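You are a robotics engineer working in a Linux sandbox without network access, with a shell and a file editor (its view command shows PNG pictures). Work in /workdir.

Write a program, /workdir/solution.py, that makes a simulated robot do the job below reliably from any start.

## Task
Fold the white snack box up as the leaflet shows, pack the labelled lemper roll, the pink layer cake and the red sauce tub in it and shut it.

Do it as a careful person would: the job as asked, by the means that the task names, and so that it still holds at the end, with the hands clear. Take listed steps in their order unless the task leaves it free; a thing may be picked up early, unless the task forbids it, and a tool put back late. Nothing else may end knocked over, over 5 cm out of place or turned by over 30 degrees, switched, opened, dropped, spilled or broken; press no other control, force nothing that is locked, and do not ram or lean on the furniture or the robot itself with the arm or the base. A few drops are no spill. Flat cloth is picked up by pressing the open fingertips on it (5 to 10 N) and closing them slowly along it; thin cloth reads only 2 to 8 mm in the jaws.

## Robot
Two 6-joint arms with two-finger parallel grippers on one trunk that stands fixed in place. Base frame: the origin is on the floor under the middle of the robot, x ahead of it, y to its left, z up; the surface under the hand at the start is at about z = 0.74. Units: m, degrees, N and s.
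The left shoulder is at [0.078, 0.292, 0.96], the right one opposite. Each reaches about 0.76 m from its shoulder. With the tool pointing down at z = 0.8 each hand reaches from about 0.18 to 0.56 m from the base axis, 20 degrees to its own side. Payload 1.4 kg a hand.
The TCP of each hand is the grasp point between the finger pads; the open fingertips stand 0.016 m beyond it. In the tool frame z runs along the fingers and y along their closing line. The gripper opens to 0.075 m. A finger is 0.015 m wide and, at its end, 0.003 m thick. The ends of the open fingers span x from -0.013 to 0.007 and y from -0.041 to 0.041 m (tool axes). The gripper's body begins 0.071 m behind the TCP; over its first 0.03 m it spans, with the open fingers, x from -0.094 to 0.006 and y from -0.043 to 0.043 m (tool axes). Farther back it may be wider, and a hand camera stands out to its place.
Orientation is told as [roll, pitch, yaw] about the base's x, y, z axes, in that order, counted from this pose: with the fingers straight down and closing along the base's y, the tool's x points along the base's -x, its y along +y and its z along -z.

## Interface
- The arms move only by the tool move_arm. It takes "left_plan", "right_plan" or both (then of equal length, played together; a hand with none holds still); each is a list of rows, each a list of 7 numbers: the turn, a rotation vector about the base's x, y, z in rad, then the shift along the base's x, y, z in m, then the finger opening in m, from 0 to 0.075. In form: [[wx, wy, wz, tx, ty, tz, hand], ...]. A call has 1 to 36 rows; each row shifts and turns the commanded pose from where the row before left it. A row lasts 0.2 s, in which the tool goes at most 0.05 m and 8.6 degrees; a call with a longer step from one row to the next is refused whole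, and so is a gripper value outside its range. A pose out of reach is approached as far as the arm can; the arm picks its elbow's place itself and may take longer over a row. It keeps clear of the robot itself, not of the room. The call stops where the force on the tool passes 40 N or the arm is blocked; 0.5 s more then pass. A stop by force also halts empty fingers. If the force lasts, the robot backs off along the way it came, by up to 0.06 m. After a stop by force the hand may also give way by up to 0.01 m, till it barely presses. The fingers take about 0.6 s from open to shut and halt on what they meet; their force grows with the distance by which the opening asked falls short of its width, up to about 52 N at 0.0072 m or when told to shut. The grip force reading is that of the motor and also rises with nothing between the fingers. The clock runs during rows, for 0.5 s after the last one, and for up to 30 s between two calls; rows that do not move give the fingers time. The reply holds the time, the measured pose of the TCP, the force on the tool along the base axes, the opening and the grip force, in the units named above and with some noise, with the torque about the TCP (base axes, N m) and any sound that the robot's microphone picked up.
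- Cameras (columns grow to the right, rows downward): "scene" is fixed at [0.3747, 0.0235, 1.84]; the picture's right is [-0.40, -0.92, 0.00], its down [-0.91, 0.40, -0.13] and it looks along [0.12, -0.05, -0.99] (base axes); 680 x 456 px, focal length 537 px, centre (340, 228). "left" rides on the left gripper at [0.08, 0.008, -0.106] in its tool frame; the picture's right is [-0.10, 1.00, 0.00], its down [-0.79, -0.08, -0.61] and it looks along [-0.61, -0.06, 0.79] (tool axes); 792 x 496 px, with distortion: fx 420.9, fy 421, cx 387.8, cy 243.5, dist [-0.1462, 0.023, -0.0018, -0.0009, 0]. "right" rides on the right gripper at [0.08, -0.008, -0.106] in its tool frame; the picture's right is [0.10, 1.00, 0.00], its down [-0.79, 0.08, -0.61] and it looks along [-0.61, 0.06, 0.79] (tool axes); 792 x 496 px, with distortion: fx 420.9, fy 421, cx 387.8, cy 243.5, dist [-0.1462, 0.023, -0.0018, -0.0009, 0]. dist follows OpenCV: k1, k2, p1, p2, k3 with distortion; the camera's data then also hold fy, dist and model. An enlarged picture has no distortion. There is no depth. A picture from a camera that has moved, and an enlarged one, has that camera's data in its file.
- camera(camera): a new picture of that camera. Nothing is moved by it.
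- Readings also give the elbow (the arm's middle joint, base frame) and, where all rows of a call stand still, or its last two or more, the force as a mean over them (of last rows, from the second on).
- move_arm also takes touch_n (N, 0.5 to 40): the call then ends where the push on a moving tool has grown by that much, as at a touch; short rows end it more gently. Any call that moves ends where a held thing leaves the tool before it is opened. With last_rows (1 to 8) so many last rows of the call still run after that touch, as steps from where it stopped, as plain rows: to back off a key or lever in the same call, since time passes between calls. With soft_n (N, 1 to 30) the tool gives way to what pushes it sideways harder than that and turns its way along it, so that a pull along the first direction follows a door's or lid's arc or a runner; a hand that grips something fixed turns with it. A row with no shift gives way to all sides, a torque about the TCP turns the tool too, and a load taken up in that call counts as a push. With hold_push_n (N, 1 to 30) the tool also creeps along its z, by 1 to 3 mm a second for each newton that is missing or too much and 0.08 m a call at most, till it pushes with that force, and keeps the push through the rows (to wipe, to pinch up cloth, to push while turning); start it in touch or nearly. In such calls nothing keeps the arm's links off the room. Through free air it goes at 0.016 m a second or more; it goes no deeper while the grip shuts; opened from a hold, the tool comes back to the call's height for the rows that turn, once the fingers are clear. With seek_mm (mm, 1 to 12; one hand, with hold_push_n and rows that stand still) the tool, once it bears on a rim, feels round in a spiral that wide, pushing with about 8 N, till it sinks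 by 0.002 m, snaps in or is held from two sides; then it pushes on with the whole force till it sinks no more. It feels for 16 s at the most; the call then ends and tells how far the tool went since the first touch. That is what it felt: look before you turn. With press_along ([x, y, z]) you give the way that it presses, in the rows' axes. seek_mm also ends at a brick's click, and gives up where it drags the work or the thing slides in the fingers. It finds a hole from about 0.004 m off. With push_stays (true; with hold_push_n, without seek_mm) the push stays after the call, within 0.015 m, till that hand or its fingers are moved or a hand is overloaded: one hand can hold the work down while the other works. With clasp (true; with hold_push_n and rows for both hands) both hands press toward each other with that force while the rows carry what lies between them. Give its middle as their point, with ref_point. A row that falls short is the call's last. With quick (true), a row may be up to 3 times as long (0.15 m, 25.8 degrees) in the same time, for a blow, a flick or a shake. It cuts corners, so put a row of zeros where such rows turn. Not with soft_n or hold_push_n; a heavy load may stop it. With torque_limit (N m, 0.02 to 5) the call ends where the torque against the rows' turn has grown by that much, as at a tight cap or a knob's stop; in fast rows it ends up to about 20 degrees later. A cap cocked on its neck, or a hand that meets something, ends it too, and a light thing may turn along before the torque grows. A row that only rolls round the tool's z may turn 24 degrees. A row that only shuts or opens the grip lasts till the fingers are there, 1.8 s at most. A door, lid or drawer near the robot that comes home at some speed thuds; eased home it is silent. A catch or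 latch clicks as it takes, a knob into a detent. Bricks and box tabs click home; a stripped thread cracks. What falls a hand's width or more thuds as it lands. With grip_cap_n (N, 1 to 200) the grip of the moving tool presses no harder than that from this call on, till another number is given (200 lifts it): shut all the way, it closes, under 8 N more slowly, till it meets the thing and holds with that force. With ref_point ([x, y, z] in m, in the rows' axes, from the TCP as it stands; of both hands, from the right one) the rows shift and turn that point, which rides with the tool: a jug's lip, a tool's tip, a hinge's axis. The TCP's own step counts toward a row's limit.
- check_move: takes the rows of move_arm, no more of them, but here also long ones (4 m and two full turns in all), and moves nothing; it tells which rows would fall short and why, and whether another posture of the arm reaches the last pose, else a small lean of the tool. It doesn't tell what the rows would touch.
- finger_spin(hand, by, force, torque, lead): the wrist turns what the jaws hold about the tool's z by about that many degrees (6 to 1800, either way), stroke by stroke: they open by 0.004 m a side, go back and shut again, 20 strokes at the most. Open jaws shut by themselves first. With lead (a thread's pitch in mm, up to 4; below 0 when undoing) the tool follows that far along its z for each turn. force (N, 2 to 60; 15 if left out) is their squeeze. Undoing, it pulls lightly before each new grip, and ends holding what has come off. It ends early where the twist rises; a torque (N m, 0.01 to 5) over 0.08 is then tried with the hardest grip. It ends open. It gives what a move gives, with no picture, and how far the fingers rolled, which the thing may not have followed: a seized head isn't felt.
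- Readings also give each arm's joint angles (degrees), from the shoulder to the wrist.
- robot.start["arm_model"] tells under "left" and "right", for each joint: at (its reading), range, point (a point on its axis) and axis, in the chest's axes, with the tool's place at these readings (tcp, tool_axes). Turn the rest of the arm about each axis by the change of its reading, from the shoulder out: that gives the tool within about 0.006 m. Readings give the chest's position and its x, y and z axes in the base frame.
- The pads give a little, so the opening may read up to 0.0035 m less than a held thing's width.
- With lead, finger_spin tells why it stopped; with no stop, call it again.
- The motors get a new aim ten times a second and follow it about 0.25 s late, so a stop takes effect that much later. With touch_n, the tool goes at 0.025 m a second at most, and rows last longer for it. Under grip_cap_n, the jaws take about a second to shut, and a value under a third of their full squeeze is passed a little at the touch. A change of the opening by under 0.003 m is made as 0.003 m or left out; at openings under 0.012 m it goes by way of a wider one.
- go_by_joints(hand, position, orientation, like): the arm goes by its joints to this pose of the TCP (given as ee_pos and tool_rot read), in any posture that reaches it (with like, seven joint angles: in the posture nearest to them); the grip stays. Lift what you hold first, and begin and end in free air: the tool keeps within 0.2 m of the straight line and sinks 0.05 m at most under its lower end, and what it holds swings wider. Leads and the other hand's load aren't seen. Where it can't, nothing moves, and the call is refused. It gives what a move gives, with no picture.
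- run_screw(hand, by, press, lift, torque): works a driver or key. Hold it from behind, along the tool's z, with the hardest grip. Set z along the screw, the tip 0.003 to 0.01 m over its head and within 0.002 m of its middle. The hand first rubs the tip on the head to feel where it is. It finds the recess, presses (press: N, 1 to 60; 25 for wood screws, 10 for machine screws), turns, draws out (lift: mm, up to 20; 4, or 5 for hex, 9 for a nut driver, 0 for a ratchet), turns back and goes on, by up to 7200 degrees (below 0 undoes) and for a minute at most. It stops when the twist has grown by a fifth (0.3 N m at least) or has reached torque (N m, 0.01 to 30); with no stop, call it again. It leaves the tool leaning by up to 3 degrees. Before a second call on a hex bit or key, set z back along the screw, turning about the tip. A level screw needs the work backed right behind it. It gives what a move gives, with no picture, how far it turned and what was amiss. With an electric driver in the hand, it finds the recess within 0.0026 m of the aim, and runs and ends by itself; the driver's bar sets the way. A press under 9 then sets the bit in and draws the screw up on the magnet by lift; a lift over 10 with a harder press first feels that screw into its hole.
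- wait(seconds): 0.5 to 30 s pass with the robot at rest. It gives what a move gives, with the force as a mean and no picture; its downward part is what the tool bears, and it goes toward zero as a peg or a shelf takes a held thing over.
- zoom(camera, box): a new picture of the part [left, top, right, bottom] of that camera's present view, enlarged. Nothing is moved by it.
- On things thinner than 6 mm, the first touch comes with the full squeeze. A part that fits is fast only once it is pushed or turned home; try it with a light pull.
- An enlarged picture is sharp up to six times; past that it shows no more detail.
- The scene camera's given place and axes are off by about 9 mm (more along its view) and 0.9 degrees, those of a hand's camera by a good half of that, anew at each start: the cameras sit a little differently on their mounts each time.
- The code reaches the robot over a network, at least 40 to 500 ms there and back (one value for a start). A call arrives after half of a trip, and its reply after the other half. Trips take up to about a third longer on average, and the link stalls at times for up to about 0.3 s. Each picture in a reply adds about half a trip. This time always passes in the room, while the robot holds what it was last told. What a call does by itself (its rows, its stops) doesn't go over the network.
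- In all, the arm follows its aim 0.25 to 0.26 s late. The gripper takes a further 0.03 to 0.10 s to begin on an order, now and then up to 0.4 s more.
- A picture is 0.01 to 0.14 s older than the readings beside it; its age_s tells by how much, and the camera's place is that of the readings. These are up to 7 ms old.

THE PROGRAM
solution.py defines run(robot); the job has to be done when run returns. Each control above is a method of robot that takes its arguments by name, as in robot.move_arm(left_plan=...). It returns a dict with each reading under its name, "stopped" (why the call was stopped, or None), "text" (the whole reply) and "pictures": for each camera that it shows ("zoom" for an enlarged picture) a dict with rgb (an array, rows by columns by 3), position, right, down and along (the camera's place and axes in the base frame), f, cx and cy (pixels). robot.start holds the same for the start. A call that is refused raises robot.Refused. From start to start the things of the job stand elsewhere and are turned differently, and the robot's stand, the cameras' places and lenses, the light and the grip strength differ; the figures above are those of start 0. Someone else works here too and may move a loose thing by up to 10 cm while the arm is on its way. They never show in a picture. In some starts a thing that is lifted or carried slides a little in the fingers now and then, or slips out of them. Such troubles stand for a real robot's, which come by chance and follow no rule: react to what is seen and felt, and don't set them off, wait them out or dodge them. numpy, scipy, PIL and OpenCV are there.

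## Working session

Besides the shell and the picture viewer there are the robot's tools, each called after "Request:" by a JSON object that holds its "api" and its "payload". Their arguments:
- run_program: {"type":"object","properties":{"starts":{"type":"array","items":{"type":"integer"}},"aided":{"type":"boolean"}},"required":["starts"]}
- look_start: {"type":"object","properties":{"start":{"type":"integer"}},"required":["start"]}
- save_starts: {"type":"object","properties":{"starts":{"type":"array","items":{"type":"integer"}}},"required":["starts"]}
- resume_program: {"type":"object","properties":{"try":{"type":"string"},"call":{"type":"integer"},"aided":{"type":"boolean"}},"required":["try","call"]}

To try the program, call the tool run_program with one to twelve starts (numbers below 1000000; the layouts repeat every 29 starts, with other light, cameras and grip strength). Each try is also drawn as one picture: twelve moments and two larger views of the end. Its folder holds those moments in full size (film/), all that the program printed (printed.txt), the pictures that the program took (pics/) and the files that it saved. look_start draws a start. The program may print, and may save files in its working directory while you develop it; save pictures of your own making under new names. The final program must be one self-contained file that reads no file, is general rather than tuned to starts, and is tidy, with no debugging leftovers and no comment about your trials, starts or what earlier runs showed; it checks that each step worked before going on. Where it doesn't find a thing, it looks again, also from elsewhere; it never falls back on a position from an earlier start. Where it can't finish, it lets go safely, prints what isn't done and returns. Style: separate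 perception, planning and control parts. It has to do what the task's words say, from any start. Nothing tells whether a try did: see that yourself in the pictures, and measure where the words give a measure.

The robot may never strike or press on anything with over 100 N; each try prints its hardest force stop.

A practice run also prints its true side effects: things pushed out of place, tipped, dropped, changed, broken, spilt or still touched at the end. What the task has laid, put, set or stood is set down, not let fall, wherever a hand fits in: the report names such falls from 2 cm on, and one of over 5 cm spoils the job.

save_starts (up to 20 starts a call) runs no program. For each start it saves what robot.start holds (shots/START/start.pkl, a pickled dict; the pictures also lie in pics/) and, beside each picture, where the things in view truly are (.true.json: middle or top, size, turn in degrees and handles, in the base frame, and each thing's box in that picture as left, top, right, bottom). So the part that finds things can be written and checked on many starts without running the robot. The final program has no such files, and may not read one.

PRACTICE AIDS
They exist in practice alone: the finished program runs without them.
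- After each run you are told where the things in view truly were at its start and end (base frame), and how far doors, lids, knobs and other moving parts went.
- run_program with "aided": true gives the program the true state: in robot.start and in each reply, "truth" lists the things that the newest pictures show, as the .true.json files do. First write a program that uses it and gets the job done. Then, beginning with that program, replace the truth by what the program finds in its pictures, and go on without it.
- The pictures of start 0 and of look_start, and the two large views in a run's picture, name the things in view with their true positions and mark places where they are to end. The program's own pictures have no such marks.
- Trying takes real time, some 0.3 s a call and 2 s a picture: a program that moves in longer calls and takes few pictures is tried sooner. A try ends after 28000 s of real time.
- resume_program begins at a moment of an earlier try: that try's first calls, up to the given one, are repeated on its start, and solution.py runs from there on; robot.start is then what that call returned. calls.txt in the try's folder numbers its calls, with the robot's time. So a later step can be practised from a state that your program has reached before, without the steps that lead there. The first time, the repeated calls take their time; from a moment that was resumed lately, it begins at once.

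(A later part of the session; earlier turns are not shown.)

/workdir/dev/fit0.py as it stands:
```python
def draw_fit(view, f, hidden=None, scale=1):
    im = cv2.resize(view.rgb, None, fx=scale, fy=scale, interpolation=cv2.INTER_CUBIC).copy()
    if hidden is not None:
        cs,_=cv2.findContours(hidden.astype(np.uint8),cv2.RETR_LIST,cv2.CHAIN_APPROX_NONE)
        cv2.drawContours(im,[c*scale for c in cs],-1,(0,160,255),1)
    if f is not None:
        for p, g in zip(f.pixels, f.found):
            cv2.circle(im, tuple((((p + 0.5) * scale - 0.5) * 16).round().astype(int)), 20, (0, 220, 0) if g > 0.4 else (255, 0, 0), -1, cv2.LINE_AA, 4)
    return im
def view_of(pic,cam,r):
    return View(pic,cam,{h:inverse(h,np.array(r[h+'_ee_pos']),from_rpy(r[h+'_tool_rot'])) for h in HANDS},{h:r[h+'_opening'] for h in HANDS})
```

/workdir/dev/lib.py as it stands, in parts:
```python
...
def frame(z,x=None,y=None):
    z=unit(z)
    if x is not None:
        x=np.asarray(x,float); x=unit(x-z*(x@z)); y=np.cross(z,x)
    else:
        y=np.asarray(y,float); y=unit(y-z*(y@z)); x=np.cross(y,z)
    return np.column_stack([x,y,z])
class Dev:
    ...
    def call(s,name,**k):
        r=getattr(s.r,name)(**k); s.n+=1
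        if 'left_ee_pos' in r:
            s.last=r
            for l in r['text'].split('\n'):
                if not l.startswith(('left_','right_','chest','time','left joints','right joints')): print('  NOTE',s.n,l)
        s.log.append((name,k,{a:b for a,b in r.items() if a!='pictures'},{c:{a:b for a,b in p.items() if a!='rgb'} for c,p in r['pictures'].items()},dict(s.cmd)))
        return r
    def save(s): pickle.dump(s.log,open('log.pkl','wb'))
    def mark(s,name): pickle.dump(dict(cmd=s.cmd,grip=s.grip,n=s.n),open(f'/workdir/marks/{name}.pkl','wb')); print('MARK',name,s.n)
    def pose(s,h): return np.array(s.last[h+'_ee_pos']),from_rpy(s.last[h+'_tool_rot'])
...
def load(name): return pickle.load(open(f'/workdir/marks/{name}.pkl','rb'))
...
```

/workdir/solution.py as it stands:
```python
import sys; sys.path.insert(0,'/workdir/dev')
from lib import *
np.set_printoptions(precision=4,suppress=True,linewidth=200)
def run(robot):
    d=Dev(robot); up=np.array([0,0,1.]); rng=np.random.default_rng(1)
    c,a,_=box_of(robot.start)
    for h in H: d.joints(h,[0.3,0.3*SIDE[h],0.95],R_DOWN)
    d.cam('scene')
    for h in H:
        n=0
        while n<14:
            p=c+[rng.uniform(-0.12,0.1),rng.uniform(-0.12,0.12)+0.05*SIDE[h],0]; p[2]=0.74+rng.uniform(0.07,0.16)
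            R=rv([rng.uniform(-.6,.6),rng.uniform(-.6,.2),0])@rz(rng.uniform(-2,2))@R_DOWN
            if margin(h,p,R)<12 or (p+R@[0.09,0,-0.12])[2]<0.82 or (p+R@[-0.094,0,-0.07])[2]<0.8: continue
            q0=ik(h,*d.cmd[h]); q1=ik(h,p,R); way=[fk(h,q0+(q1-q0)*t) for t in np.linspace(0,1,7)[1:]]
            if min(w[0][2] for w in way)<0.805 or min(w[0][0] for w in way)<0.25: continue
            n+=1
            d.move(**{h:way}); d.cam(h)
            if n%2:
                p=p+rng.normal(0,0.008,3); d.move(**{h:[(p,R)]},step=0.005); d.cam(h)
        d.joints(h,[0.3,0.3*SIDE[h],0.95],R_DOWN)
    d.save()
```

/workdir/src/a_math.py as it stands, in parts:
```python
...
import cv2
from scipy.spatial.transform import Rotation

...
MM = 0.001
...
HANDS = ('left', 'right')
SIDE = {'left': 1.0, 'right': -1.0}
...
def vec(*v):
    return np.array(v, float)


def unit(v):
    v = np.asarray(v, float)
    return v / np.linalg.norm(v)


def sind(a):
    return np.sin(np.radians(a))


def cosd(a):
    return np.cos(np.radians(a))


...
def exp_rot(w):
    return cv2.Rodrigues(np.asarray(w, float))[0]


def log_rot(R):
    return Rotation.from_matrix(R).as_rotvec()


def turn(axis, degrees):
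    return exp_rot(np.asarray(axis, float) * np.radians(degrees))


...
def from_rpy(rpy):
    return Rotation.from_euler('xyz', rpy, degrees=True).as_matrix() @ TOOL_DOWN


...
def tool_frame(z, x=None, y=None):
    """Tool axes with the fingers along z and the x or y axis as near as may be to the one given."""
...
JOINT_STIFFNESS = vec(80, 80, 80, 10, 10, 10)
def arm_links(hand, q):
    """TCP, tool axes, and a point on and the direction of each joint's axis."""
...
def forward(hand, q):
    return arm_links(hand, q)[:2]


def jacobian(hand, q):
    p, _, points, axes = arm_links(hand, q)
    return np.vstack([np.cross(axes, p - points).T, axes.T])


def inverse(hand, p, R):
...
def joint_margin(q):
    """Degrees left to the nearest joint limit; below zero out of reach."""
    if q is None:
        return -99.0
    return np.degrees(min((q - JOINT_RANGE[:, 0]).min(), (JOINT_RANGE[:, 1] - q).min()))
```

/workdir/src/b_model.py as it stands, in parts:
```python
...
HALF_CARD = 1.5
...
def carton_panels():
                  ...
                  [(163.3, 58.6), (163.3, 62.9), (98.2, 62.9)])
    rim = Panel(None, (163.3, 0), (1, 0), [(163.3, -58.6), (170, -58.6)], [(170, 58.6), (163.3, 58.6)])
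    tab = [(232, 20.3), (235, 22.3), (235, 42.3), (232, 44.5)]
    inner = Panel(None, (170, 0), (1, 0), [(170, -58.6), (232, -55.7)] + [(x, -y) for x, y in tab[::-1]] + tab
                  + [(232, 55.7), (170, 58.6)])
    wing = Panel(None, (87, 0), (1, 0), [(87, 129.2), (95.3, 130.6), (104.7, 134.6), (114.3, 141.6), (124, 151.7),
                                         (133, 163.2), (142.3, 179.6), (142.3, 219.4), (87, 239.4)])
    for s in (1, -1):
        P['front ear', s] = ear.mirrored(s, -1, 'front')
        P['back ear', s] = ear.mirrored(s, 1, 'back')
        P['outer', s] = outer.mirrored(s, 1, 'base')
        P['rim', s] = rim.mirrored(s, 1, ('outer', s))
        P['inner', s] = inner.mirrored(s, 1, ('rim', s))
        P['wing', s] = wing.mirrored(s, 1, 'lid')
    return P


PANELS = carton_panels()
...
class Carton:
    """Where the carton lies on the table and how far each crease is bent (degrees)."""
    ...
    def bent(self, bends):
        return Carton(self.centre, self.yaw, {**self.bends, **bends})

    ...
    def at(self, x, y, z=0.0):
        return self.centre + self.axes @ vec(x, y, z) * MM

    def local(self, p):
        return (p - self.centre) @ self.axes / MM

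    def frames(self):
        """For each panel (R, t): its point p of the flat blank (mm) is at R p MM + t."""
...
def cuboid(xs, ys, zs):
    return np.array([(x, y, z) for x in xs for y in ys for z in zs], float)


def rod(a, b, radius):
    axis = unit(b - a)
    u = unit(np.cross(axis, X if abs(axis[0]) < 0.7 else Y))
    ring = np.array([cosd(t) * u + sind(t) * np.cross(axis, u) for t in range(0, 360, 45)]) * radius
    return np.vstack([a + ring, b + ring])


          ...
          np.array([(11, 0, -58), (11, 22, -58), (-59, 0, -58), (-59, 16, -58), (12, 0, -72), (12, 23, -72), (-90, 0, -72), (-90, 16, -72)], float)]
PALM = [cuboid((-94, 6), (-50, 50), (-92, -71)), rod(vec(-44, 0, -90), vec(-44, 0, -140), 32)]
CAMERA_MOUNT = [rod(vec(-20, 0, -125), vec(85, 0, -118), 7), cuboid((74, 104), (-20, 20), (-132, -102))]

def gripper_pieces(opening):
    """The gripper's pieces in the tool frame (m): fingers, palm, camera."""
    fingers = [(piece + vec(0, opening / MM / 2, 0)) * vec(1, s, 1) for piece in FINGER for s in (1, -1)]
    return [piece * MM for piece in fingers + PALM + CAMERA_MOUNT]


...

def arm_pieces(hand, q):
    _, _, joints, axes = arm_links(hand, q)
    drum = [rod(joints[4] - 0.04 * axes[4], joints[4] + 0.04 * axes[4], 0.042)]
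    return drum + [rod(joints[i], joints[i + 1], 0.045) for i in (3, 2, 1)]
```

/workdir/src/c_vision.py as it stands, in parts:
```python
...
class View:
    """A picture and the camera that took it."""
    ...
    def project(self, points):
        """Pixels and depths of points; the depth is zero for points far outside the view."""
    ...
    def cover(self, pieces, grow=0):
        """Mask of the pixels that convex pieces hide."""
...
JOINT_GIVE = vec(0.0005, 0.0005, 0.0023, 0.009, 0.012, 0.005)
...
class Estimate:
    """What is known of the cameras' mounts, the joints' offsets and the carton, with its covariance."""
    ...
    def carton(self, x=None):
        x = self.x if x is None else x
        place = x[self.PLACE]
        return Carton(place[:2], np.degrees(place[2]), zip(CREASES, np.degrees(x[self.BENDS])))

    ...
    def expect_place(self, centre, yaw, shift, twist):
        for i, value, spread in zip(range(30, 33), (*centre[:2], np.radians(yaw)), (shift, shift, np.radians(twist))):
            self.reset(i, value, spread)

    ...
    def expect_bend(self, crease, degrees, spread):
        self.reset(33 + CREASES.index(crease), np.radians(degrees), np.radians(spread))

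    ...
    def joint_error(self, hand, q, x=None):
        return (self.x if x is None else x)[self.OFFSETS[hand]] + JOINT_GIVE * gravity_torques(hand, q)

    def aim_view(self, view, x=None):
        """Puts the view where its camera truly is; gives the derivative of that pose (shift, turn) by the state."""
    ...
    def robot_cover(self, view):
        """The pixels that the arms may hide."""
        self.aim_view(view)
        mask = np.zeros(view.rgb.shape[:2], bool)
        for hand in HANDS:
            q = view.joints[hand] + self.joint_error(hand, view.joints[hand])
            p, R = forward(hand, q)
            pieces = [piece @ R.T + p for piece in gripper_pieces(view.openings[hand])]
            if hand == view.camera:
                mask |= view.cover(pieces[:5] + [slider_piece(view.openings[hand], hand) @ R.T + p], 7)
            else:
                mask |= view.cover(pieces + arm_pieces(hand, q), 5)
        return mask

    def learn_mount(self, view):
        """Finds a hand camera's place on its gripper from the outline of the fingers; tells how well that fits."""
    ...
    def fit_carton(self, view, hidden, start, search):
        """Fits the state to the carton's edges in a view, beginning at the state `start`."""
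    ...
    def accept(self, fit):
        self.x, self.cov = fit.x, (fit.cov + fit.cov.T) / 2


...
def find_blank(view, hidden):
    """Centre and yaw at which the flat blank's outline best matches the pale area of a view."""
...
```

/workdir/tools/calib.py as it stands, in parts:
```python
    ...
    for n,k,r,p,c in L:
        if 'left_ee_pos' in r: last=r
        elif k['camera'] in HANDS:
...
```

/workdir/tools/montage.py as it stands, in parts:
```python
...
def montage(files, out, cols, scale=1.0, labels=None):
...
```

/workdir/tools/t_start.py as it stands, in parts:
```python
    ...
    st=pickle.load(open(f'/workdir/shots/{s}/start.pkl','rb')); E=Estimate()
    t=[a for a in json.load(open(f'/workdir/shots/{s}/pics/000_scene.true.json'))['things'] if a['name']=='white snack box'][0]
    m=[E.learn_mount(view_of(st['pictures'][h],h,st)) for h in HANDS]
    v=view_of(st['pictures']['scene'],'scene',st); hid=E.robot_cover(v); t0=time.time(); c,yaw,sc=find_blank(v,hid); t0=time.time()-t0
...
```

View /workdir/view/a.png

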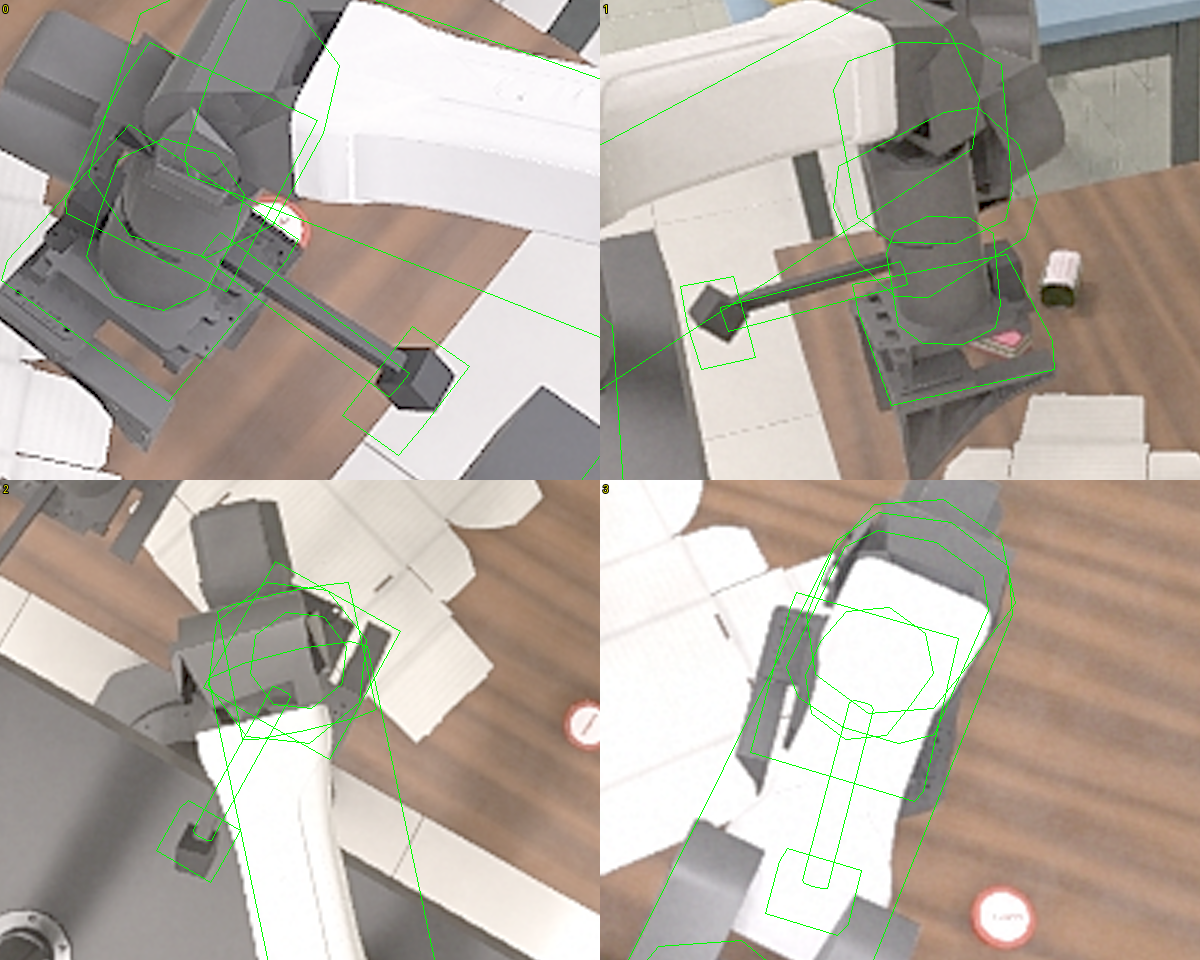

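```bash
cd /workdir; python3 - <<'E'
s=open('src/b_model.py').read()
s=s.replace("PALM = [cuboid((-94, 6), (-50, 50), (-92, -71)), rod(vec(-44, 0, -90), vec(-44, 0, -140), 32)]",
"PALM = [cuboid((-94, 6), (-50, 50), (-95, -71)), rod(vec(-44, 0, -90), vec(-44, 0, -140), 34)]")
s=s.replace("cuboid((74, 104), (-20, 20), (-132, -102))]","cuboid((72, 106), (-24, 24), (-136, -102))]")
s=s[:s.index("def arm_pieces")]+'''def arm_pieces(hand, q):
    """Wrist motor, wrist, forearm and upper arm in the base frame."""
    _, _, joints, axes = arm_links(hand, q)
    motor = rod(joints[4] - 0.035 * SIDE[hand] * axes[4], joints[4] + 0.098 * SIDE[hand] * axes[4], 0.036)
    return [motor] + [rod(joints[i], joints[i + 1], 0.048) for i in (3, 2, 1)]


def robot_pieces(hand, q, opening):
    p, R = forward(hand, q)
    return [piece @ R.T + p for piece in gripper_pieces(opening)] + arm_pieces(hand, q)
'''
open('src/b_model.py','w').write(s)
s=open('src/c_vision.py').read()
s=s.replace("""            pieces = [piece @ R.T + p for piece in gripper_pieces(view.openings[hand])]
""","""            pieces = robot_pieces(hand, q, view.openings[hand])
""").replace("view.cover(pieces + arm_pieces(hand, q), 5)","view.cover(pieces, 5)")
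open('src/c_vision.py','w').write(s)
s=open('src/a_math.py').read()
s=s.replace("from scipy.spatial.transform import Rotation","from scipy.spatial import ConvexHull\nfrom scipy.spatial.transform import Rotation")
open('src/a_math.py','w').write(s)
E
cat > src/d_plan.py <<'E'


# ----------------------------------------------------------------------------
# Planning: poses, reach and clearance
# ----------------------------------------------------------------------------
OPEN = 0.075
TIP = vec(-1.5, 0, 16) * MM


class Aim:
    """A pose for a hand: the tool point `offset` lies at `point` and pushes with `force` and `moment`."""

    def __init__(self, point, axes, opening, offset=TIP, force=0 * Z, moment=0 * Z):
        self.point, self.axes, self.opening = point, axes, opening
        self.offset, self.force, self.moment = offset, force, moment

    def but(self, **changes):
        return Aim(**{**vars(self), **changes})

    def shifted(self, shift):
        return self.but(point=self.point + shift)

    def turned(self, centre, axis, degrees):
        R = turn(axis, degrees)
        return self.but(point=centre + R @ (self.point - centre), axes=R @ self.axes)

    def relaxed(self):
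        return self.but(force=0 * Z, moment=0 * Z)

    def withdrawn(self, distance):
        return self.relaxed().shifted(-distance * self.axes[:, 2])

    def towards(self, other, share):
        mixed = {k: v + share * (vars(other)[k] - v) for k, v in vars(self).items()}
        return Aim(**{**mixed, 'axes': exp_rot(share * log_rot(other.axes @ self.axes.T)) @ self.axes})

    def joints(self, hand):
        return inverse(hand, self.point - self.axes @ self.offset, self.axes)

    def torques(self, hand, q):
        return jacobian(hand, q).T @ np.r_[self.force, self.moment + np.cross(self.axes @ self.offset, self.force)]


def aim_of(hand, q, opening):
    p, R = forward(hand, q)
    return Aim(p + R @ TIP, R, opening)


def pad(opening, side):
    """The end of one finger's pad in the tool frame; side is the sign of that finger's y."""
    return TIP + Y * side * opening / 2


def pointing(heading, lean):
    """The direction that is `lean` degrees from straight down toward a level heading."""
    return unit(heading) * sind(lean) - Z * cosd(lean)


def reach_margin(hand, aims):
    """The least joint margin over some aims and over the commands that their forces take."""
    margins = []
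    for aim in aims:
        q = aim.joints(hand)
        margins += [joint_margin(q)] + ([] if q is None else [joint_margin(q + aim.torques(hand, q) / JOINT_STIFFNESS)])
    return min(margins)


def panel_samples(panel, spacing=9.0):
    rim = [a + (b - a) * t for a, b in zip(panel.hull, np.roll(panel.hull, -1, 0))
           for t in np.arange(0, 1, min(1, spacing / 2 / np.linalg.norm(b - a)))]
    low, high = panel.hull.min(0), panel.hull.max(0)
    grid = [(x, y) for x in np.arange(low[0], high[0], 2 * spacing) for y in np.arange(low[1], high[1], 2 * spacing)
            if cv2.pointPolygonTest(panel.hull.astype(np.float32), (x, y), False) > 0]
    flat = np.array(rim + grid)
    return np.column_stack([flat, np.full(len(flat), HALF_CARD)]) * MM


PANEL_SAMPLES = {name: panel_samples(panel) for name, panel in PANELS.items()}


def carton_points(carton, without=()):
    return np.vstack([PANEL_SAMPLES[n] @ R.T + t for n, (R, t) in carton.frames().items() if n not in without])


def piece_points(pieces):
    """Corners of convex pieces and points on the lines between them."""
    return np.vstack([(c[:, None] * t + c[::3] * (1 - t)).reshape(-1, 3) for c in pieces for t in (0.2, 0.5, 0.8)] + pieces)


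def gap(pieces, points, beyond=0.06):
    """How near convex pieces come to points; anything farther than `beyond` counts as that far."""
    least = beyond
    for corners in pieces:
        near = points[((points > corners.min(0) - least) & (points < corners.max(0) + least)).all(1)]
        if len(near):
            planes = ConvexHull(corners).equations
            least = min(least, (near @ planes[:, :3].T + planes[:, 3]).max(1).min())
    return least
E
cat > src/e_control.py <<'E'


# ----------------------------------------------------------------------------
# Control
# ----------------------------------------------------------------------------
class Setback(Exception):
    """A step that didn't go as planned; it may be tried again."""


class Arms:
    """Moves the soft arms: a force is made by commanding a pose beyond the one that the hand is to have."""

    def __init__(self, robot, estimate):
        self.robot, self.estimate, self.reading = robot, estimate, robot.start
        self.command, self.aim = {}, {}
        for hand in HANDS:
            self.anchor(hand, self.reading[hand + '_opening'])

    def joints(self, hand):
        return inverse(hand, np.array(self.reading[hand + '_ee_pos']), from_rpy(self.reading[hand + '_tool_rot']))

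    def opening(self, hand):
        return self.reading[hand + '_opening']

    def anchor(self, hand, opening):
        """Takes the pose of a hand that touches nothing as its command."""
        q = self.joints(hand)
        self.command[hand] = q
        self.aim[hand] = aim_of(hand, q + self.estimate.joint_error(hand, q), opening)

    def spring_torques(self, hand):
        return JOINT_STIFFNESS * (self.command[hand] - self.joints(hand))

    def actual(self, hand):
        """The present aim with the place, axes and force that the hand truly has."""
        q, aim, torques = self.joints(hand), self.aim[hand], self.spring_torques(hand)
        p, R, joints, axes = arm_links(hand, q + self.estimate.joint_error(hand, q) - JOINT_GIVE * torques)
        point = p + R @ aim.offset
        trust = vec(1, 1, 1, 4, 4, 4)
        force = np.linalg.lstsq(np.cross(axes, point - joints) * trust[:, None], torques * trust, rcond=None)[0]
        return aim.but(point=point, axes=R, force=force)

    def command_for(self, hand, aim):
        q = aim.joints(hand)
        if q is not None:
            q = q - self.estimate.joint_error(hand, q) + aim.torques(hand, q) * (1 / JOINT_STIFFNESS + JOINT_GIVE)
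        if joint_margin(q) < 0:
            raise Setback('a pose is out of reach of the %s hand' % hand)
        return q

    def follow(self, paths, pace=0.012, **options):
        """Leads hands through their lists of aims in step, by at most `pace` metres of command a row."""
        count = max(len(path) for path in paths.values())
        stations = {hand: [self.aim[hand]] + path + path[-1:] * (count - len(path)) for hand, path in paths.items()}
        steps = {hand: [] for hand in paths}
        for i in range(count):
            ends = {hand: (steps[hand][-1][1] if steps[hand] else self.command[hand],
                           self.command_for(hand, stations[hand][i + 1])) for hand in paths}
            rows = max(self.rows_between(hand, *ends[hand], pace) for hand in paths)
            for hand in paths:
                a, b = stations[hand][i:i + 2]
                slack = ends[hand][0] - self.command_for(hand, a)
                for share in np.linspace(0, 1, rows + 1)[1:]:
                    aim = a.towards(b, share)
                    steps[hand].append((aim, self.command_for(hand, aim) + slack * (1 - share)))
        self.play(steps, **options)

    def swing(self, paths, pace=0.04):
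        """Takes hands through their lists of aims in free air, straight by the joints."""
        count = max(len(path) for path in paths.values())
        steps = {hand: [(self.aim[hand], self.command[hand])] for hand in paths}
        for i in range(count):
            aims = {hand: path[min(i, len(path) - 1)] for hand, path in paths.items()}
            ends = {hand: (steps[hand][-1][1], self.command_for(hand, aims[hand])) for hand in paths}
            rows = max(self.rows_between(hand, *ends[hand], pace) for hand in paths)
            for hand, (a, b) in ends.items():
                steps[hand] += [(aims[hand], a + (b - a) * share) for share in np.linspace(0, 1, rows + 1)[1:]]
        self.play({hand: way[1:] for hand, way in steps.items()})

    @staticmethod
    def rows_between(hand, a, b, pace):
        poses = [forward(hand, a + (b - a) * share) for share in np.linspace(0, 1, 7)]
        shift = max(np.linalg.norm(v[0] - u[0]) for u, v in zip(poses, poses[1:]))
        twist = max(np.linalg.norm(log_rot(v[1] @ u[1].T)) for u, v in zip(poses, poses[1:]))
        return int(np.ceil(6 * max(shift / pace, np.degrees(twist) / min(7.0, 500 * pace), 0.01)))

    def play(self, steps, **options):
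        """Sends lists of (aim, commanded joints) to the robot, a row each."""
        for first in range(0, max(map(len, steps.values())), 36):
            plans = {}
            for hand, way in steps.items():
                way = way[first:first + 36]
                poses = [forward(hand, q) for q in [self.command[hand]] + [q for _, q in way]]
                plans[hand + '_plan'] = [[float(v) for v in (*log_rot(b[1] @ a[1].T), *(b[0] - a[0]), aim.opening)]
                                         for a, b, (aim, _) in zip(poses, poses[1:], way)]
                self.aim[hand], self.command[hand] = way[-1]
            self.reading = self.robot.move_arm(**plans, **options)
            if self.reading['stopped'] or 'out of reach' in self.reading['text']:
                raise Setback('the arm was held up: %s' % (self.reading['stopped'] or 'out of reach'))

    def settle(self, hand):
        """Takes out the error that the joints' friction leaves in free air."""
        error = self.command_for(hand, self.aim[hand]) - self.joints(hand)
        self.play({hand: [(self.aim[hand], self.command[hand] + 0.8 * error)]})
E
cat > tools/build.py <<'E'
import glob,sys
text=''.join(open(f).read() for f in sorted(glob.glob('/workdir/src/*.py')))
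open('/workdir/solution.py' if sys.argv[1:]==['final'] else '/workdir/dev/core.py','w').write(text)
E
cat > dev/L.py <<'E'
"""offline: everything in src plus helpers"""
import glob,json,pickle,sys,time,subprocess
from PIL import Image
subprocess.run([sys.executable,'/workdir/tools/build.py'])
from core import *
exec(open('/workdir/dev/fit0.py').read())
sys.path.insert(0,'/workdir/tools')
from montage import montage
np.set_printoptions(precision=3,suppress=True,linewidth=200)
def load_pic(f):
    p=json.load(open(f.replace('.png','.json'))); p['rgb']=np.array(Image.open(f).convert('RGB')); return p
def sketch(carton,aims,looks=((0,0,-1),(1,0,0),(0,1,0)),centre=None,scale=700,size=(440,400),extra=()):
    """orthographic views; looks are in the carton's frame"""
    ims=[]; c=carton.at(0,0,90) if centre is None else centre
    shapes=[(np.column_stack([PANELS[n].hull,np.full(len(PANELS[n].hull),1.5)])*MM@R.T+t,(235,225,180)) for n,(R,t) in carton.frames().items()]
    for h,a in aims.items():
        if a.joints(h) is not None: shapes+=[(p,(120,160,255) if h=='left' else (255,140,120)) for p in robot_pieces(h,a.joints(h),a.opening)]
    shapes+=[(p,(100,220,100)) for p in extra]
    for d in looks:
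        d=carton.axes@unit(d); r=carton.axes[:,0] if abs(d[2])>0.95 else unit(np.cross(d,Z)); dn=np.cross(d,r); im=np.full((size[1],size[0],3),255,np.uint8)
        for pts,col in sorted(shapes,key=lambda s:-(s[0].mean(0)@d)):
            hull=cv2.convexHull((np.column_stack([(pts-c)@r,(pts-c)@dn])*scale+np.array(size)/2).round().astype(np.int32))
            o=im.copy(); cv2.fillConvexPoly(o,hull,col); im=cv2.addWeighted(o,0.55,im,0.45,0); cv2.polylines(im,[hull],True,(40,40,40),1,cv2.LINE_AA)
        ims.append(im)
    return ims
E
cat tools/montage.py; python3 -c "
import sys; sys.path.insert(0,'dev')
from L import *
C=Carton((0.41,0),180,{'front':87,'back':87}); C=Carton((0.41,0),180).bent({'front':87,'back':87})
a=Aim(C.at(0,-10,3),tool_frame(pointing(-Y,15),x=-X),0.0)
t=time.time(); P=carton_points(C,['base']); print(len(P),gap(robot_pieces('left',a.joints('left'),0),P),time.time()-t)
montage(sketch(C,{'left':a}),'view/a.png',3,1.0)"
```

```text
import sys, numpy as np
from PIL import Image, ImageDraw
def montage(files, out, cols, scale=1.0, labels=None):
    ims=[Image.open(f).convert('RGB') if isinstance(f,str) else Image.fromarray(f) for f in files]
    w=int(max(i.width for i in ims)*scale); h=int(max(i.height for i in ims)*scale)
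    rows=(len(ims)+cols-1)//cols
    M=Image.new('RGB',(w*cols,h*rows))
    d=ImageDraw.Draw(M)
    for k,i in enumerate(ims):
        M.paste(i.resize((int(i.width*scale),int(i.height*scale)),Image.LANCZOS),((k%cols)*w,(k//cols)*h))
        t=labels[k] if labels else (files[k][-40:] if isinstance(files[k],str) else str(k))
        d.text(((k%cols)*w+3,(k//cols)*h+3),t,fill=(255,255,0),stroke_width=1,stroke_fill=(0,0,0))
    M.save(out)
if __name__=='__main__':
    montage(sys.argv[4:],sys.argv[1],int(sys.argv[2]),float(sys.argv[3]))
1533 0.012029187669323371 0.0028066635131835938
```

View /workdir/view/a.png

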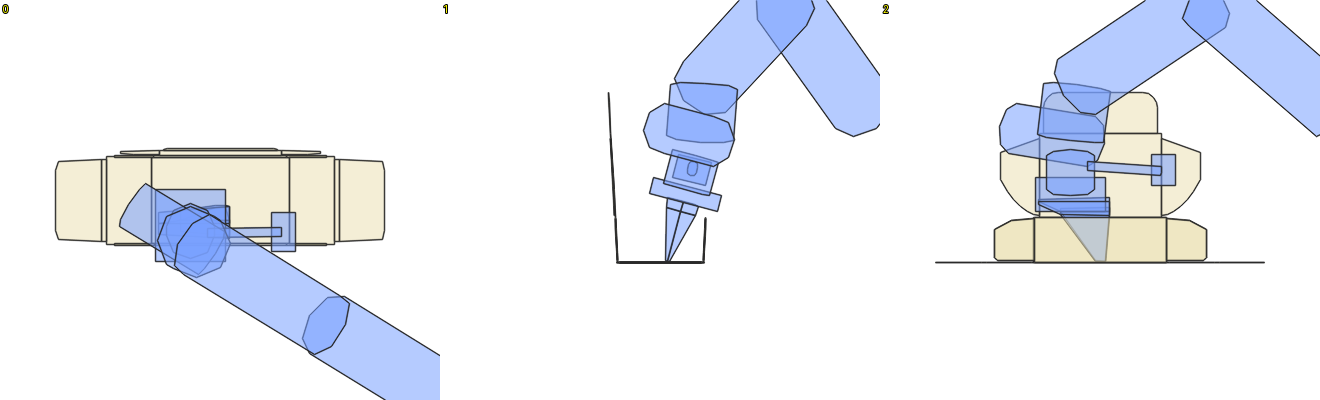

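```bash
cd /workdir; cat > src/f_senses.py <<'E'


# ----------------------------------------------------------------------------
# Looking
# ----------------------------------------------------------------------------
NEAR_SEARCH = WIDE_SEARCH[1:]


class Eyes:
    """Takes pictures and feeds them to the estimate."""

    def __init__(self, robot, arms):
        self.robot, self.arms, self.estimate = robot, arms, arms.estimate
        self.scene = self.wrap(robot.start['pictures']['scene'], 'scene')

    def wrap(self, picture, camera):
        view = View(picture, camera, {h: self.arms.joints(h) for h in HANDS}, {h: self.arms.opening(h) for h in HANDS})
        self.estimate.aim_view(view)
        return view

    def view(self, camera):
        return self.wrap(self.robot.camera(camera=camera)['pictures'][camera], camera)

    def close_up(self, points):
        """An enlarged picture from the scene camera that takes in the points."""
        self.estimate.aim_view(self.scene)
        pixels, size = self.scene.project(points)[0], self.scene.size
        half = size * np.clip(((np.ptp(pixels, axis=0) + 24) / size).max(), 0.17, 1.0) / 2
        middle = np.clip((pixels.min(0) + pixels.max(0)) / 2, half, size - half)
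        box = [int(v) for v in (*(middle - half), *(middle + half))]
        return self.wrap(self.robot.zoom(camera='scene', box=box)['pictures']['zoom'], 'scene')

    def refine(self, view, search=NEAR_SEARCH, least=0.55):
        fit = self.estimate.fit_carton(view, self.estimate.robot_cover(view), self.estimate.x, search)
        if fit and fit.score > least:
            self.estimate.accept(fit)
            return fit
        return None
E
cat > dev/H.py <<'E'
"""harness for experiments on the simulator"""
import pickle,sys,time
from core import *
import core
from PIL import Image
np.set_printoptions(precision=1,suppress=True,linewidth=200)
exec(open('/workdir/dev/fit0.py').read())
SHORT={'front wall':'front','back wall':'back','lid':'lid','tuck flap':'flap'}
for w,s in (('right',1),('left',-1)):
    for a,b in (('front ear',)*2,('back ear',)*2,('outer wall','outer'),('wall top','rim'),('inner wall','inner'),('lid wing','wing')): SHORT[w+' '+a]=(b,s)
def tag(k): return k if isinstance(k,str) else ''.join(w[0] for w in k[0].split())+'+-'[k[1]<0]
class Spy:
    def __init__(s,robot,n=0,start=None,true=None,box=None):
        s.r=robot; s.n=n; s.start=robot.start if start is None else start; s.true=true or {}; s.box=box; s.things={}; s.Refused=robot.Refused; s.log=[]; s.take(robot.start)
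    def take(s,r):
        s.seen=set()
        for t in r.get('truth',()):
            if 'now' in t: s.true[SHORT[t['name'][16:]]]=t['now']; s.seen.add(SHORT[t['name'][16:]])
            elif t['name']=='white snack box': s.box=t
            else: s.things[t['name']]=t
    def __getattr__(s,name):
        def call(**k):
            s.n+=1; r=getattr(s.r,name)(**k); s.take(r)
            if 'left_ee_pos' in r:
                s.time=r['time_s']
                for l in r['text'].split('\n'):
                    if not l.startswith(('left_','right_','chest','time','left joints','right joints')): print('  NOTE',s.n,l[:200])
            return r
        return call
    def angles(s,*keys): return ' '.join('%s=%.1f%s'%(tag(k),s.true[k],'' if k in s.seen else '?') for k in (keys or CREASES) if k in s.true and (keys or abs(s.true[k])>0.7))
    def place(s): return 'box %s yaw %s tilt %s'%((np.array(s.box['centre'])*1e3).round().astype(int),s.box['yaw'],s.box['tilt']) if s.box else ''
class Lab:
    def __init__(s,robot,mark=None):
        if mark:
            m=pickle.load(open(f'/workdir/marks/{mark}.pkl','rb')); s.spy=Spy(robot,m['n'],m['start'],m['true'],m['box']); s.E=m['E']; s.extra=m['extra']
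            s.A=Arms(s.spy,s.E); s.I=Eyes(s.spy,s.A); vars(s.A).update(m['A'])
        else:
            s.spy=Spy(robot); s.E=Estimate(); s.A=Arms(s.spy,s.E); s.I=Eyes(s.spy,s.A); s.extra={}
        s.k=0
    def mark(s,name):
        pickle.dump(dict(n=s.spy.n,start=s.spy.start,true=s.spy.true,box=s.spy.box,E=s.E,extra=s.extra,A={k:v for k,v in vars(s.A).items() if k not in('robot','estimate')}),open(f'/workdir/marks/{name}.pkl','wb')); print('MARK',name,s.spy.n)
    def show(s,text='',*keys,hands=HANDS):
        C=s.E.carton(); out=''
        for h in hands:
            a=s.A.actual(h); out+=' %s %s F%s'%(h[0],C.local(a.point),a.force@C.axes)
        print('#%d %s%s | %s'%(s.spy.n,text,out,s.spy.angles(*keys)))
    def cheat(s,spread=0.7):
        for k,v in s.spy.true.items(): s.E.expect_bend(k,v,spread)
    def keep(s,view,fit=None):
        s.k+=1; Image.fromarray(draw_fit(view,fit,s.E.robot_cover(view))).save('fit%02d.png'%s.k)
    def report(s):
        C=s.E.carton(); print('   est',(C.centre[:2]*1e3),round(C.yaw,1),s.spy.place(),'|',' '.join('%s=%.1f'%(tag(k),v) for k,v in C.bends.items() if abs(v)>0.7))
E
cat > solution.py <<'E'
import sys; sys.path.insert(0,'/workdir/dev')
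from H import *
def rest(h): return Aim(vec(0.27,0.40*SIDE[h],0.93),TOOL_DOWN,OPEN)
def survey(h,C):
    s=SIDE[h]; out=[]
    for dx,dy,z,head,lean,roll in ((-0.09,0.04,0.12,X,0,0),(-0.02,0.10,0.09,-s*Y,20,-60),(-0.05,0.02,0.07,X,25,20),(-0.04,-0.02,0.08,-s*Y,15,-10),(0.0,0.12,0.10,-s*Y,5,-100)):
        out.append(Aim(C.centre+vec(dx,dy*s,z),tool_frame(pointing(head,lean),x=turn(Z,roll*s)@-X),OPEN))
    return out
def run(robot):
    L=Lab(robot); A,E,I=L.A,L.E,L.I
    print([round(E.learn_mount(I.wrap(robot.start['pictures'][h],h)),2) for h in HANDS])
    A.swing({h:[rest(h)] for h in HANDS})
    v=I.view('scene'); c,yaw,sc=find_blank(v,E.robot_cover(v)); E.expect_place(c,yaw,0.05,10)
    f=I.refine(v,((8,(4,3,2)),(4,(1.3,1,1)))); print(f.score); L.report()
    v=I.close_up(carton_points(E.carton())); f=I.refine(v); print(f.score); L.report(); L.keep(v,f)
    for h in HANDS:
        for i,a in enumerate(survey(h,E.carton())):
            if reach_margin(h,[a])<5: print('skip',i); continue
            A.swing({h:[a]}); v=I.view(h); f=I.refine(v,WIDE_SEARCH); L.keep(v,f)
            print(h,i,f and (round(f.score,2),round(f.weight.sum())),np.degrees(E.x[E.OFFSETS[h]]),E.x[E.MOUNT[h]][:3]*1e3)
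        A.swing({h:[rest(h)]})
    I.view('scene'); L.report(); print(E.x[E.MOUNT['scene']]*1e3)
    L.mark('cal28')
E
python3 tools/build.py
```

```text
(no output)
```

Request:
{"api": "run_program", "payload": {"starts": [28], "aided": true}}

```text
start 28: the program ran to its end; ended at 44 s after 26 calls; force stops 0; side effects: none; picture: runs/025_start28/film.png
truly, at the start (base frame, m): white snack box middle [0.458, -0.008, 0.741], turned 179.0 degrees; labelled lemper roll middle [0.538, 0.311, 0.757], turned -80.0 degrees; white snack box inside top [0.458, -0.012, 0.743], turned 179.0 degrees; pink layer cake middle [0.326, 0.187, 0.751], turned 53.0 degrees; red sauce tub middle [0.518, -0.384, 0.753], turned -85.0 degrees; white snack box right lid wing middle [0.343, -0.192, 0.741], turned to 0.0 degrees (shut 90.0, open 0.0); white snack box right back ear middle [0.334, -0.097, 0.741], turned to 0.0 degrees (shut 90.0, open 0.0); white snack box lid middle [0.454, -0.194, 0.741], turned to -0.0 degrees (shut 90.0, open 0.0); white snack box back wall middle [0.456, -0.102, 0.741], turned to -0.0 degrees (shut 90.0, open 0.0); white snack box tuck flap middle [0.452, -0.283, 0.741], turned to -0.0 degrees (shut 90.0, open 0.0); white snack box right front ear middle [0.338, 0.088, 0.741], turned to -0.0 degrees (shut 90.0, open 0.0); white snack box right outer wall middle [0.327, -0.005, 0.741], turned to 0.0 degrees (shut 90.0, open 0.0); white snack box right wall top middle [0.292, -0.004, 0.741], turned to 0.0 degrees (shut 90.0, open 0.0); white snack box right inner wall middle [0.256, -0.003, 0.741], turned to 0.0 degrees (shut 90.0, open 0.0); white snack box left lid wing middle [0.565, -0.197, 0.741], turned to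 0.0 degrees (shut 90.0, open 0.0); white snack box front wall middle [0.461, 0.086, 0.741], turned to 0.0 degrees (shut 90.0, open 0.0)
truly, at the end (base frame, m): white snack box middle [0.458, -0.008, 0.741], turned 179.0 degrees; labelled lemper roll middle [0.538, 0.311, 0.757], turned -80.0 degrees; white snack box inside top [0.458, -0.012, 0.743], turned 179.0 degrees; pink layer cake middle [0.326, 0.187, 0.751], turned 53.0 degrees; red sauce tub middle [0.518, -0.384, 0.753], turned -85.0 degrees; white snack box tuck flap middle [0.452, -0.283, 0.741], turned to -0.0 degrees (shut 90.0, open 0.0); white snack box right lid wing middle [0.343, -0.192, 0.741], turned to 0.0 degrees (shut 90.0, open 0.0); white snack box lid middle [0.454, -0.194, 0.741], turned to -0.0 degrees (shut 90.0, open 0.0); white snack box right back ear middle [0.334, -0.097, 0.741], turned to 0.0 degrees (shut 90.0, open 0.0); white snack box right front ear middle [0.338, 0.088, 0.741], turned to -0.0 degrees (shut 90.0, open 0.0); white snack box back wall middle [0.456, -0.102, 0.741], turned to -0.0 degrees (shut 90.0, open 0.0); white snack box left lid wing middle [0.565, -0.197, 0.741], turned to 0.0 degrees (shut 90.0, open 0.0); white snack box front wall middle [0.461, 0.086, 0.741], turned to 0.0 degrees (shut 90.0, open 0.0); white snack box right inner wall middle [0.256, -0.003, 0.741], turned to 0.0 degrees (shut 90.0, open 0.0); white snack box right wall top middle [0.292, -0.004, 0.741], turned to 0.0 degrees (shut 90.0, open 0.0)
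truly, parts that move: white snack box right lid wing turns from 90 (shut) to 0 (open) degrees: 0 at the start, 0 to 0 on the way, 0 at the end; white snack box right back ear turns from 90 (shut) to 0 (open) degrees: 0 at the start, 0 to 0 on the way, 0 at the end; white snack box lid turns from 90 (shut) to 0 (open) degrees: -0 at the start, -0 to -0 on the way, -0 at the end; white snack box back wall turns from 90 (shut) to 0 (open) degrees: -0 at the start, -0 to -0 on the way, -0 at the end; white snack box tuck flap turns from 90 (shut) to 0 (open) degrees: -0 at the start, -0 to -0 on the way, -0 at the end; white snack box right front ear turns from 90 (shut) to 0 (open) degrees: -0 at the start, -0 to -0 on the way, -0 at the end; white snack box right outer wall turns from 90 (shut) to 0 (open) degrees: 0 at the start, 0 to 0 on the way, 0 at the end; white snack box right wall top turns from 90 (shut) to 0 (open) degrees: 0 at the start, 0 to 0 on the way, 0 at the end
[np.float64(0.67), np.float64(0.77)]
0.852226227908804
   est [455.9  -5.7] -181.3 box [458  -8 741] yaw 179.0 tilt 0 | 
0.8641138799639768
   est [451.4  -7.6] -181.3 box [458  -8 741] yaw 179.0 tilt 0 | 
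left 0 (np.float64(0.86), 270) [ 0.1 -0.4 -0.2 -0.5  0.7  0.7] [-6.   3.1  4.8]
left 1 (np.float64(0.8), 326) [ 0.5 -0.5  0.1 -0.4  0.9  1.6] [-6.2  3.5  4.8]
left 2 (np.float64(0.85), 157) [ 0.4 -0.6  0.2 -0.5  1.   1.6] [-6.2  3.7  4.9]
left 3 (np.float64(0.86), 208) [ 0.5 -0.6  0.1 -0.5  1.   1.6] [-6.2  3.7  4.9]
left 4 (np.float64(0.84), 315) [ 0.4 -0.6  0.2 -0.4  1.1  1.6] [-6.2  4.1  5. ]
right 0 (np.float64(0.86), 286) [ 1.2 -0.7  0.1 -1.5  1.4  0.5] [-2.6  3.9 -0.6]
right 1 (np.float64(0.79), 302) [ 1.1 -0.7 -0.  -1.5  1.5  0.2] [-2.7  4.  -0.7]
right 2 (np.float64(0.86), 179) [ 1.1 -0.6 -0.1 -1.6  1.5  0.3] [-2.8  3.9 -0.7]
right 3 (np.float64(0.85), 137) [ 1.2 -0.5 -0.3 -1.5  1.6  0.3] [-2.8  3.9 -0.7]
right 4 (np.float64(0.83), 283) [ 1.2 -0.5 -0.2 -1.5  1.6  0.3] [-2.8  3.9 -0.7]
   est [459.6  -4.1] -180.7 box [458  -8 741] yaw 179.0 tilt 0 | 
[ 6.4  1.5  4.6 -3.1  4.1 10.8]
MARK cal28 26
```

```bash
cd /workdir; cat > solution.py <<'E'
import sys; sys.path.insert(0,'/workdir/dev')
from H import *
def rest(h): return Aim(vec(0.27,0.40*SIDE[h],0.93),TOOL_DOWN,OPEN)
def best(h,aims): return max(aims,key=lambda a:reach_margin(h,[a]))
def run(robot):
    L=Lab(robot,'cal28'); A,E,I=L.A,L.E,L.I; C=E.carton(); ex,ey=C.axes[:,0],C.axes[:,1]
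    h,o='left','right'
    hold=best(o,[Aim(C.at(30,40,3),tool_frame(pointing(-ey,32),y=s*ex),OPEN) for s in (1,-1)])
    R=tool_frame(pointing(ey,15),x=-X); g=0.03
    lift=Aim(C.at(30,-126,0),R,g,pad(g,-np.sign(R[:,1]@ey)))
    A.swing({o:[hold.shifted(0.12*Z),hold.shifted(0.03*Z)],h:[lift.shifted(0.12*Z-0.007*ey),lift.shifted(0.02*Z-0.007*ey)]})
    A.follow({o:[hold,hold.but(force=-25*Z)]}); L.show('hold')
    v=I.view(h); f=I.refine(v); L.keep(v,f); I.view('scene'); L.report(); C=E.carton()
    lift=lift.but(point=C.at(30,-126,0))
    A.follow({h:[lift.shifted(-0.006*ey).but(force=-2.5*Z)]},pace=0.006); L.show('landed')
    A.follow({h:[lift.but(force=-2.5*Z+5*ey)]},pace=0.008); L.show('touch')
    A.follow({h:[lift.but(force=-1.5*Z+14*ey)],o:[hold.but(force=-27*Z-9*ey)]}); L.show('loaded')
    L.mark('loaded')
    hinge=C.at(30,-61.5,1.5)
    for t in (6,12,20,30,40,50,60):
        inward=ey*cosd(t)-Z*sind(t); tang=ey*sind(t)+Z*cosd(t)
        F=14*inward+tang*7.5*min(t/13,1)
        A.follow({h:[lift.but(point=hinge-0.0645*inward-0.0015*tang,force=F)],o:[hold.but(force=-27*Z-ey*max(F@ey-5,0))]}); L.show('arc %d'%t,'front')
    a=A.aim[h]
    A.follow({h:[a.relaxed().shifted(-0.02*ey+0.005*Z)],o:[hold.but(force=-25*Z)]}); L.show('off','front')
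    v=I.view(h); L.cheat(); f=I.refine(v); L.keep(v,f); L.report()
    L.mark('lifted')
E
python3 tools/build.py
```

```text
(no output)
```

Request:
{"api": "resume_program", "payload": {"try": "runs/025_start28", "call": 26, "aided": true}}

```text
start 28: the program ran to its end; ended at 67 s after 16 calls; force stops 0; side effects: sb box is still touched; picture: runs/026_start28/film.png
truly, at the start (base frame, m): white snack box middle [0.458, -0.008, 0.741], turned 179.0 degrees; labelled lemper roll middle [0.538, 0.311, 0.757], turned -80.0 degrees; white snack box inside top [0.458, -0.012, 0.743], turned 179.0 degrees; pink layer cake middle [0.326, 0.187, 0.751], turned 53.0 degrees; red sauce tub middle [0.518, -0.384, 0.753], turned -85.0 degrees; white snack box right lid wing middle [0.343, -0.192, 0.741], turned to 0.0 degrees (shut 90.0, open 0.0); white snack box right back ear middle [0.334, -0.097, 0.741], turned to 0.0 degrees (shut 90.0, open 0.0); white snack box lid middle [0.454, -0.194, 0.741], turned to -0.0 degrees (shut 90.0, open 0.0); white snack box back wall middle [0.456, -0.102, 0.741], turned to -0.0 degrees (shut 90.0, open 0.0); white snack box tuck flap middle [0.452, -0.283, 0.741], turned to -0.0 degrees (shut 90.0, open 0.0); white snack box right front ear middle [0.338, 0.088, 0.741], turned to -0.0 degrees (shut 90.0, open 0.0); white snack box right outer wall middle [0.327, -0.005, 0.741], turned to 0.0 degrees (shut 90.0, open 0.0); white snack box right wall top middle [0.292, -0.004, 0.741], turned to 0.0 degrees (shut 90.0, open 0.0); white snack box right inner wall middle [0.256, -0.003, 0.741], turned to 0.0 degrees (shut 90.0, open 0.0); white snack box left lid wing middle [0.565, -0.197, 0.741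], turned to 0.0 degrees (shut 90.0, open 0.0); white snack box front wall middle [0.461, 0.086, 0.741], turned to 0.0 degrees (shut 90.0, open 0.0)
truly, at the end (base frame, m): white snack box middle [0.458, -0.008, 0.741], turned 179.0 degrees; labelled lemper roll middle [0.538, 0.311, 0.757], turned -80.0 degrees; white snack box inside top [0.458, -0.012, 0.743], turned 179.0 degrees; pink layer cake middle [0.326, 0.187, 0.751], turned 53.0 degrees; red sauce tub middle [0.518, -0.384, 0.753], turned -85.0 degrees; white snack box back wall middle [0.456, -0.102, 0.741], turned to 0.0 degrees (shut 90.0, open 0.0); white snack box front wall middle [0.461, 0.086, 0.743], turned to 3.0 degrees (shut 90.0, open 0.0); white snack box right back ear middle [0.334, -0.097, 0.742], turned to 0.0 degrees (shut 90.0, open 0.0); white snack box right outer wall middle [0.328, -0.004, 0.742], turned to 0.0 degrees (shut 90.0, open 0.0); white snack box right front ear middle [0.338, 0.088, 0.743], turned to 0.0 degrees (shut 90.0, open 0.0); white snack box lid middle [0.454, -0.194, 0.742], turned to -0.0 degrees (shut 90.0, open 0.0); white snack box right wall top middle [0.292, -0.004, 0.742], turned to -0.0 degrees (shut 90.0, open 0.0); white snack box left back ear middle [0.579, -0.103, 0.742], turned to 0.0 degrees (shut 90.0, open 0.0); white snack box right lid wing middle [0.343, -0.192, 0.741], turned to 0.0 degrees (shut 90.0, open 0.0); white snack box left outer wall middle [0.589, -0.011, 0.742], turned to 0.0 degrees (shut 90.0, open 0.0); white snack box left front ear middle [0.583, 0.082, 0.743], turned to -0.0 degrees (shut 90.0, open 0.0)
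truly, parts that move: white snack box right lid wing turns from 90 (shut) to 0 (open) degrees: 0 at the start, 0 to 0 on the way, 0 at the end; white snack box right back ear turns from 90 (shut) to 0 (open) degrees: 0 at the start, 0 to 0 on the way, 0 at the end; white snack box lid turns from 90 (shut) to 0 (open) degrees: -0 at the start, -0 to -0 on the way, -0 at the end; white snack box back wall turns from 90 (shut) to 0 (open) degrees: -0 at the start, -0 to -0 on the way, 0 at the end; white snack box tuck flap turns from 90 (shut) to 0 (open) degrees: -0 at the start, -0 to -0 on the way, -0 at the end; white snack box right front ear turns from 90 (shut) to 0 (open) degrees: -0 at the start, -0 to -0 on the way, 0 at the end; white snack box right outer wall turns from 90 (shut) to 0 (open) degrees: 0 at the start, 0 to 0 on the way, 0 at the end; white snack box right wall top turns from 90 (shut) to 0 (open) degrees: 0 at the start, 0 to 0 on the way, -0 at the end
#28 hold l [  29.4 -133.6   22.9] F[ 0.1  0.4 -1.2] r [28.4 38.   5.9] F[ -0.3  -0.3 -25.8] | 
   est [459.8  -4. ] -180.7 box [458  -8 741] yaw 179.0 tilt 0 | 
#31 landed l [  32.5 -134.    -0. ] F[-0.1  0.3 -2.7] r [28.3 38.1  5.9] F[ -0.3  -0.3 -25.8] | 
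#32 touch l [  32.5 -124.2   -0.4] F[-0.2  4.6 -2.3] r [28.3 38.3  5.9] F[ -0.3  -0.3 -25.8] | 
#33 loaded l [  33.6 -125.4   -0.8] F[-0.3 13.8 -1.3] r [28.9 37.5  7.6] F[ -0.5  -9.5 -28.5] | 
MARK loaded 33
#34 arc 6 l [  33.2 -125.3    5.3] F[-0.4 14.2  2.4] r [29.4 37.7  6. ] F[ -0.3  -9.5 -27.8] | front=5.1
#35 arc 12 l [  33.4 -123.4   17.7] F[-0.7 15.3  2.1] r [28.8 37.7  7.1] F[ -0.4 -10.6 -28.3] | front=16.5
#36 arc 20 l [ 30.3 -39.2  49. ] F[-0.6  1.8  2.6] r [27.8 36.9  7.4] F[ -0.4 -11.1 -28.1] | front=3.0
#37 arc 30 l [ 27.4 -28.4  59.7] F[-0.1  0.1  1. ] r [27.6 36.8  7.7] F[ -0.4 -11.3 -28.2] | front=3.0
#38 arc 40 l [ 28.6 -24.8  63.2] F[-0.1  0.2 -0.1] r [27.9 37.1  7.7] F[ -0.4 -11.  -28.3] | front=3.0
#39 arc 50 l [ 30.2 -23.5  61.8] F[-0.   0.  -0.4] r [28.1 37.7  5.8] F[ -0.2  -9.9 -27.6] | front=3.0
#40 arc 60 l [ 31.1 -24.7  57.7] F[-0.1  0.3 -0.7] r [28.8 37.4  7.9] F[ -0.5  -9.  -28.6] | front=3.0
#41 off l [  29.5 -113.1   59.8] F[-0.  -0.5  0.8] r [27.5 37.9  7.8] F[ -0.4  -0.6 -26.6] | front=3.0
   est [459.6  -3.6] -180.7 box [458  -8 741] yaw 179.0 tilt 0 | front=3.0
MARK lifted 42
```

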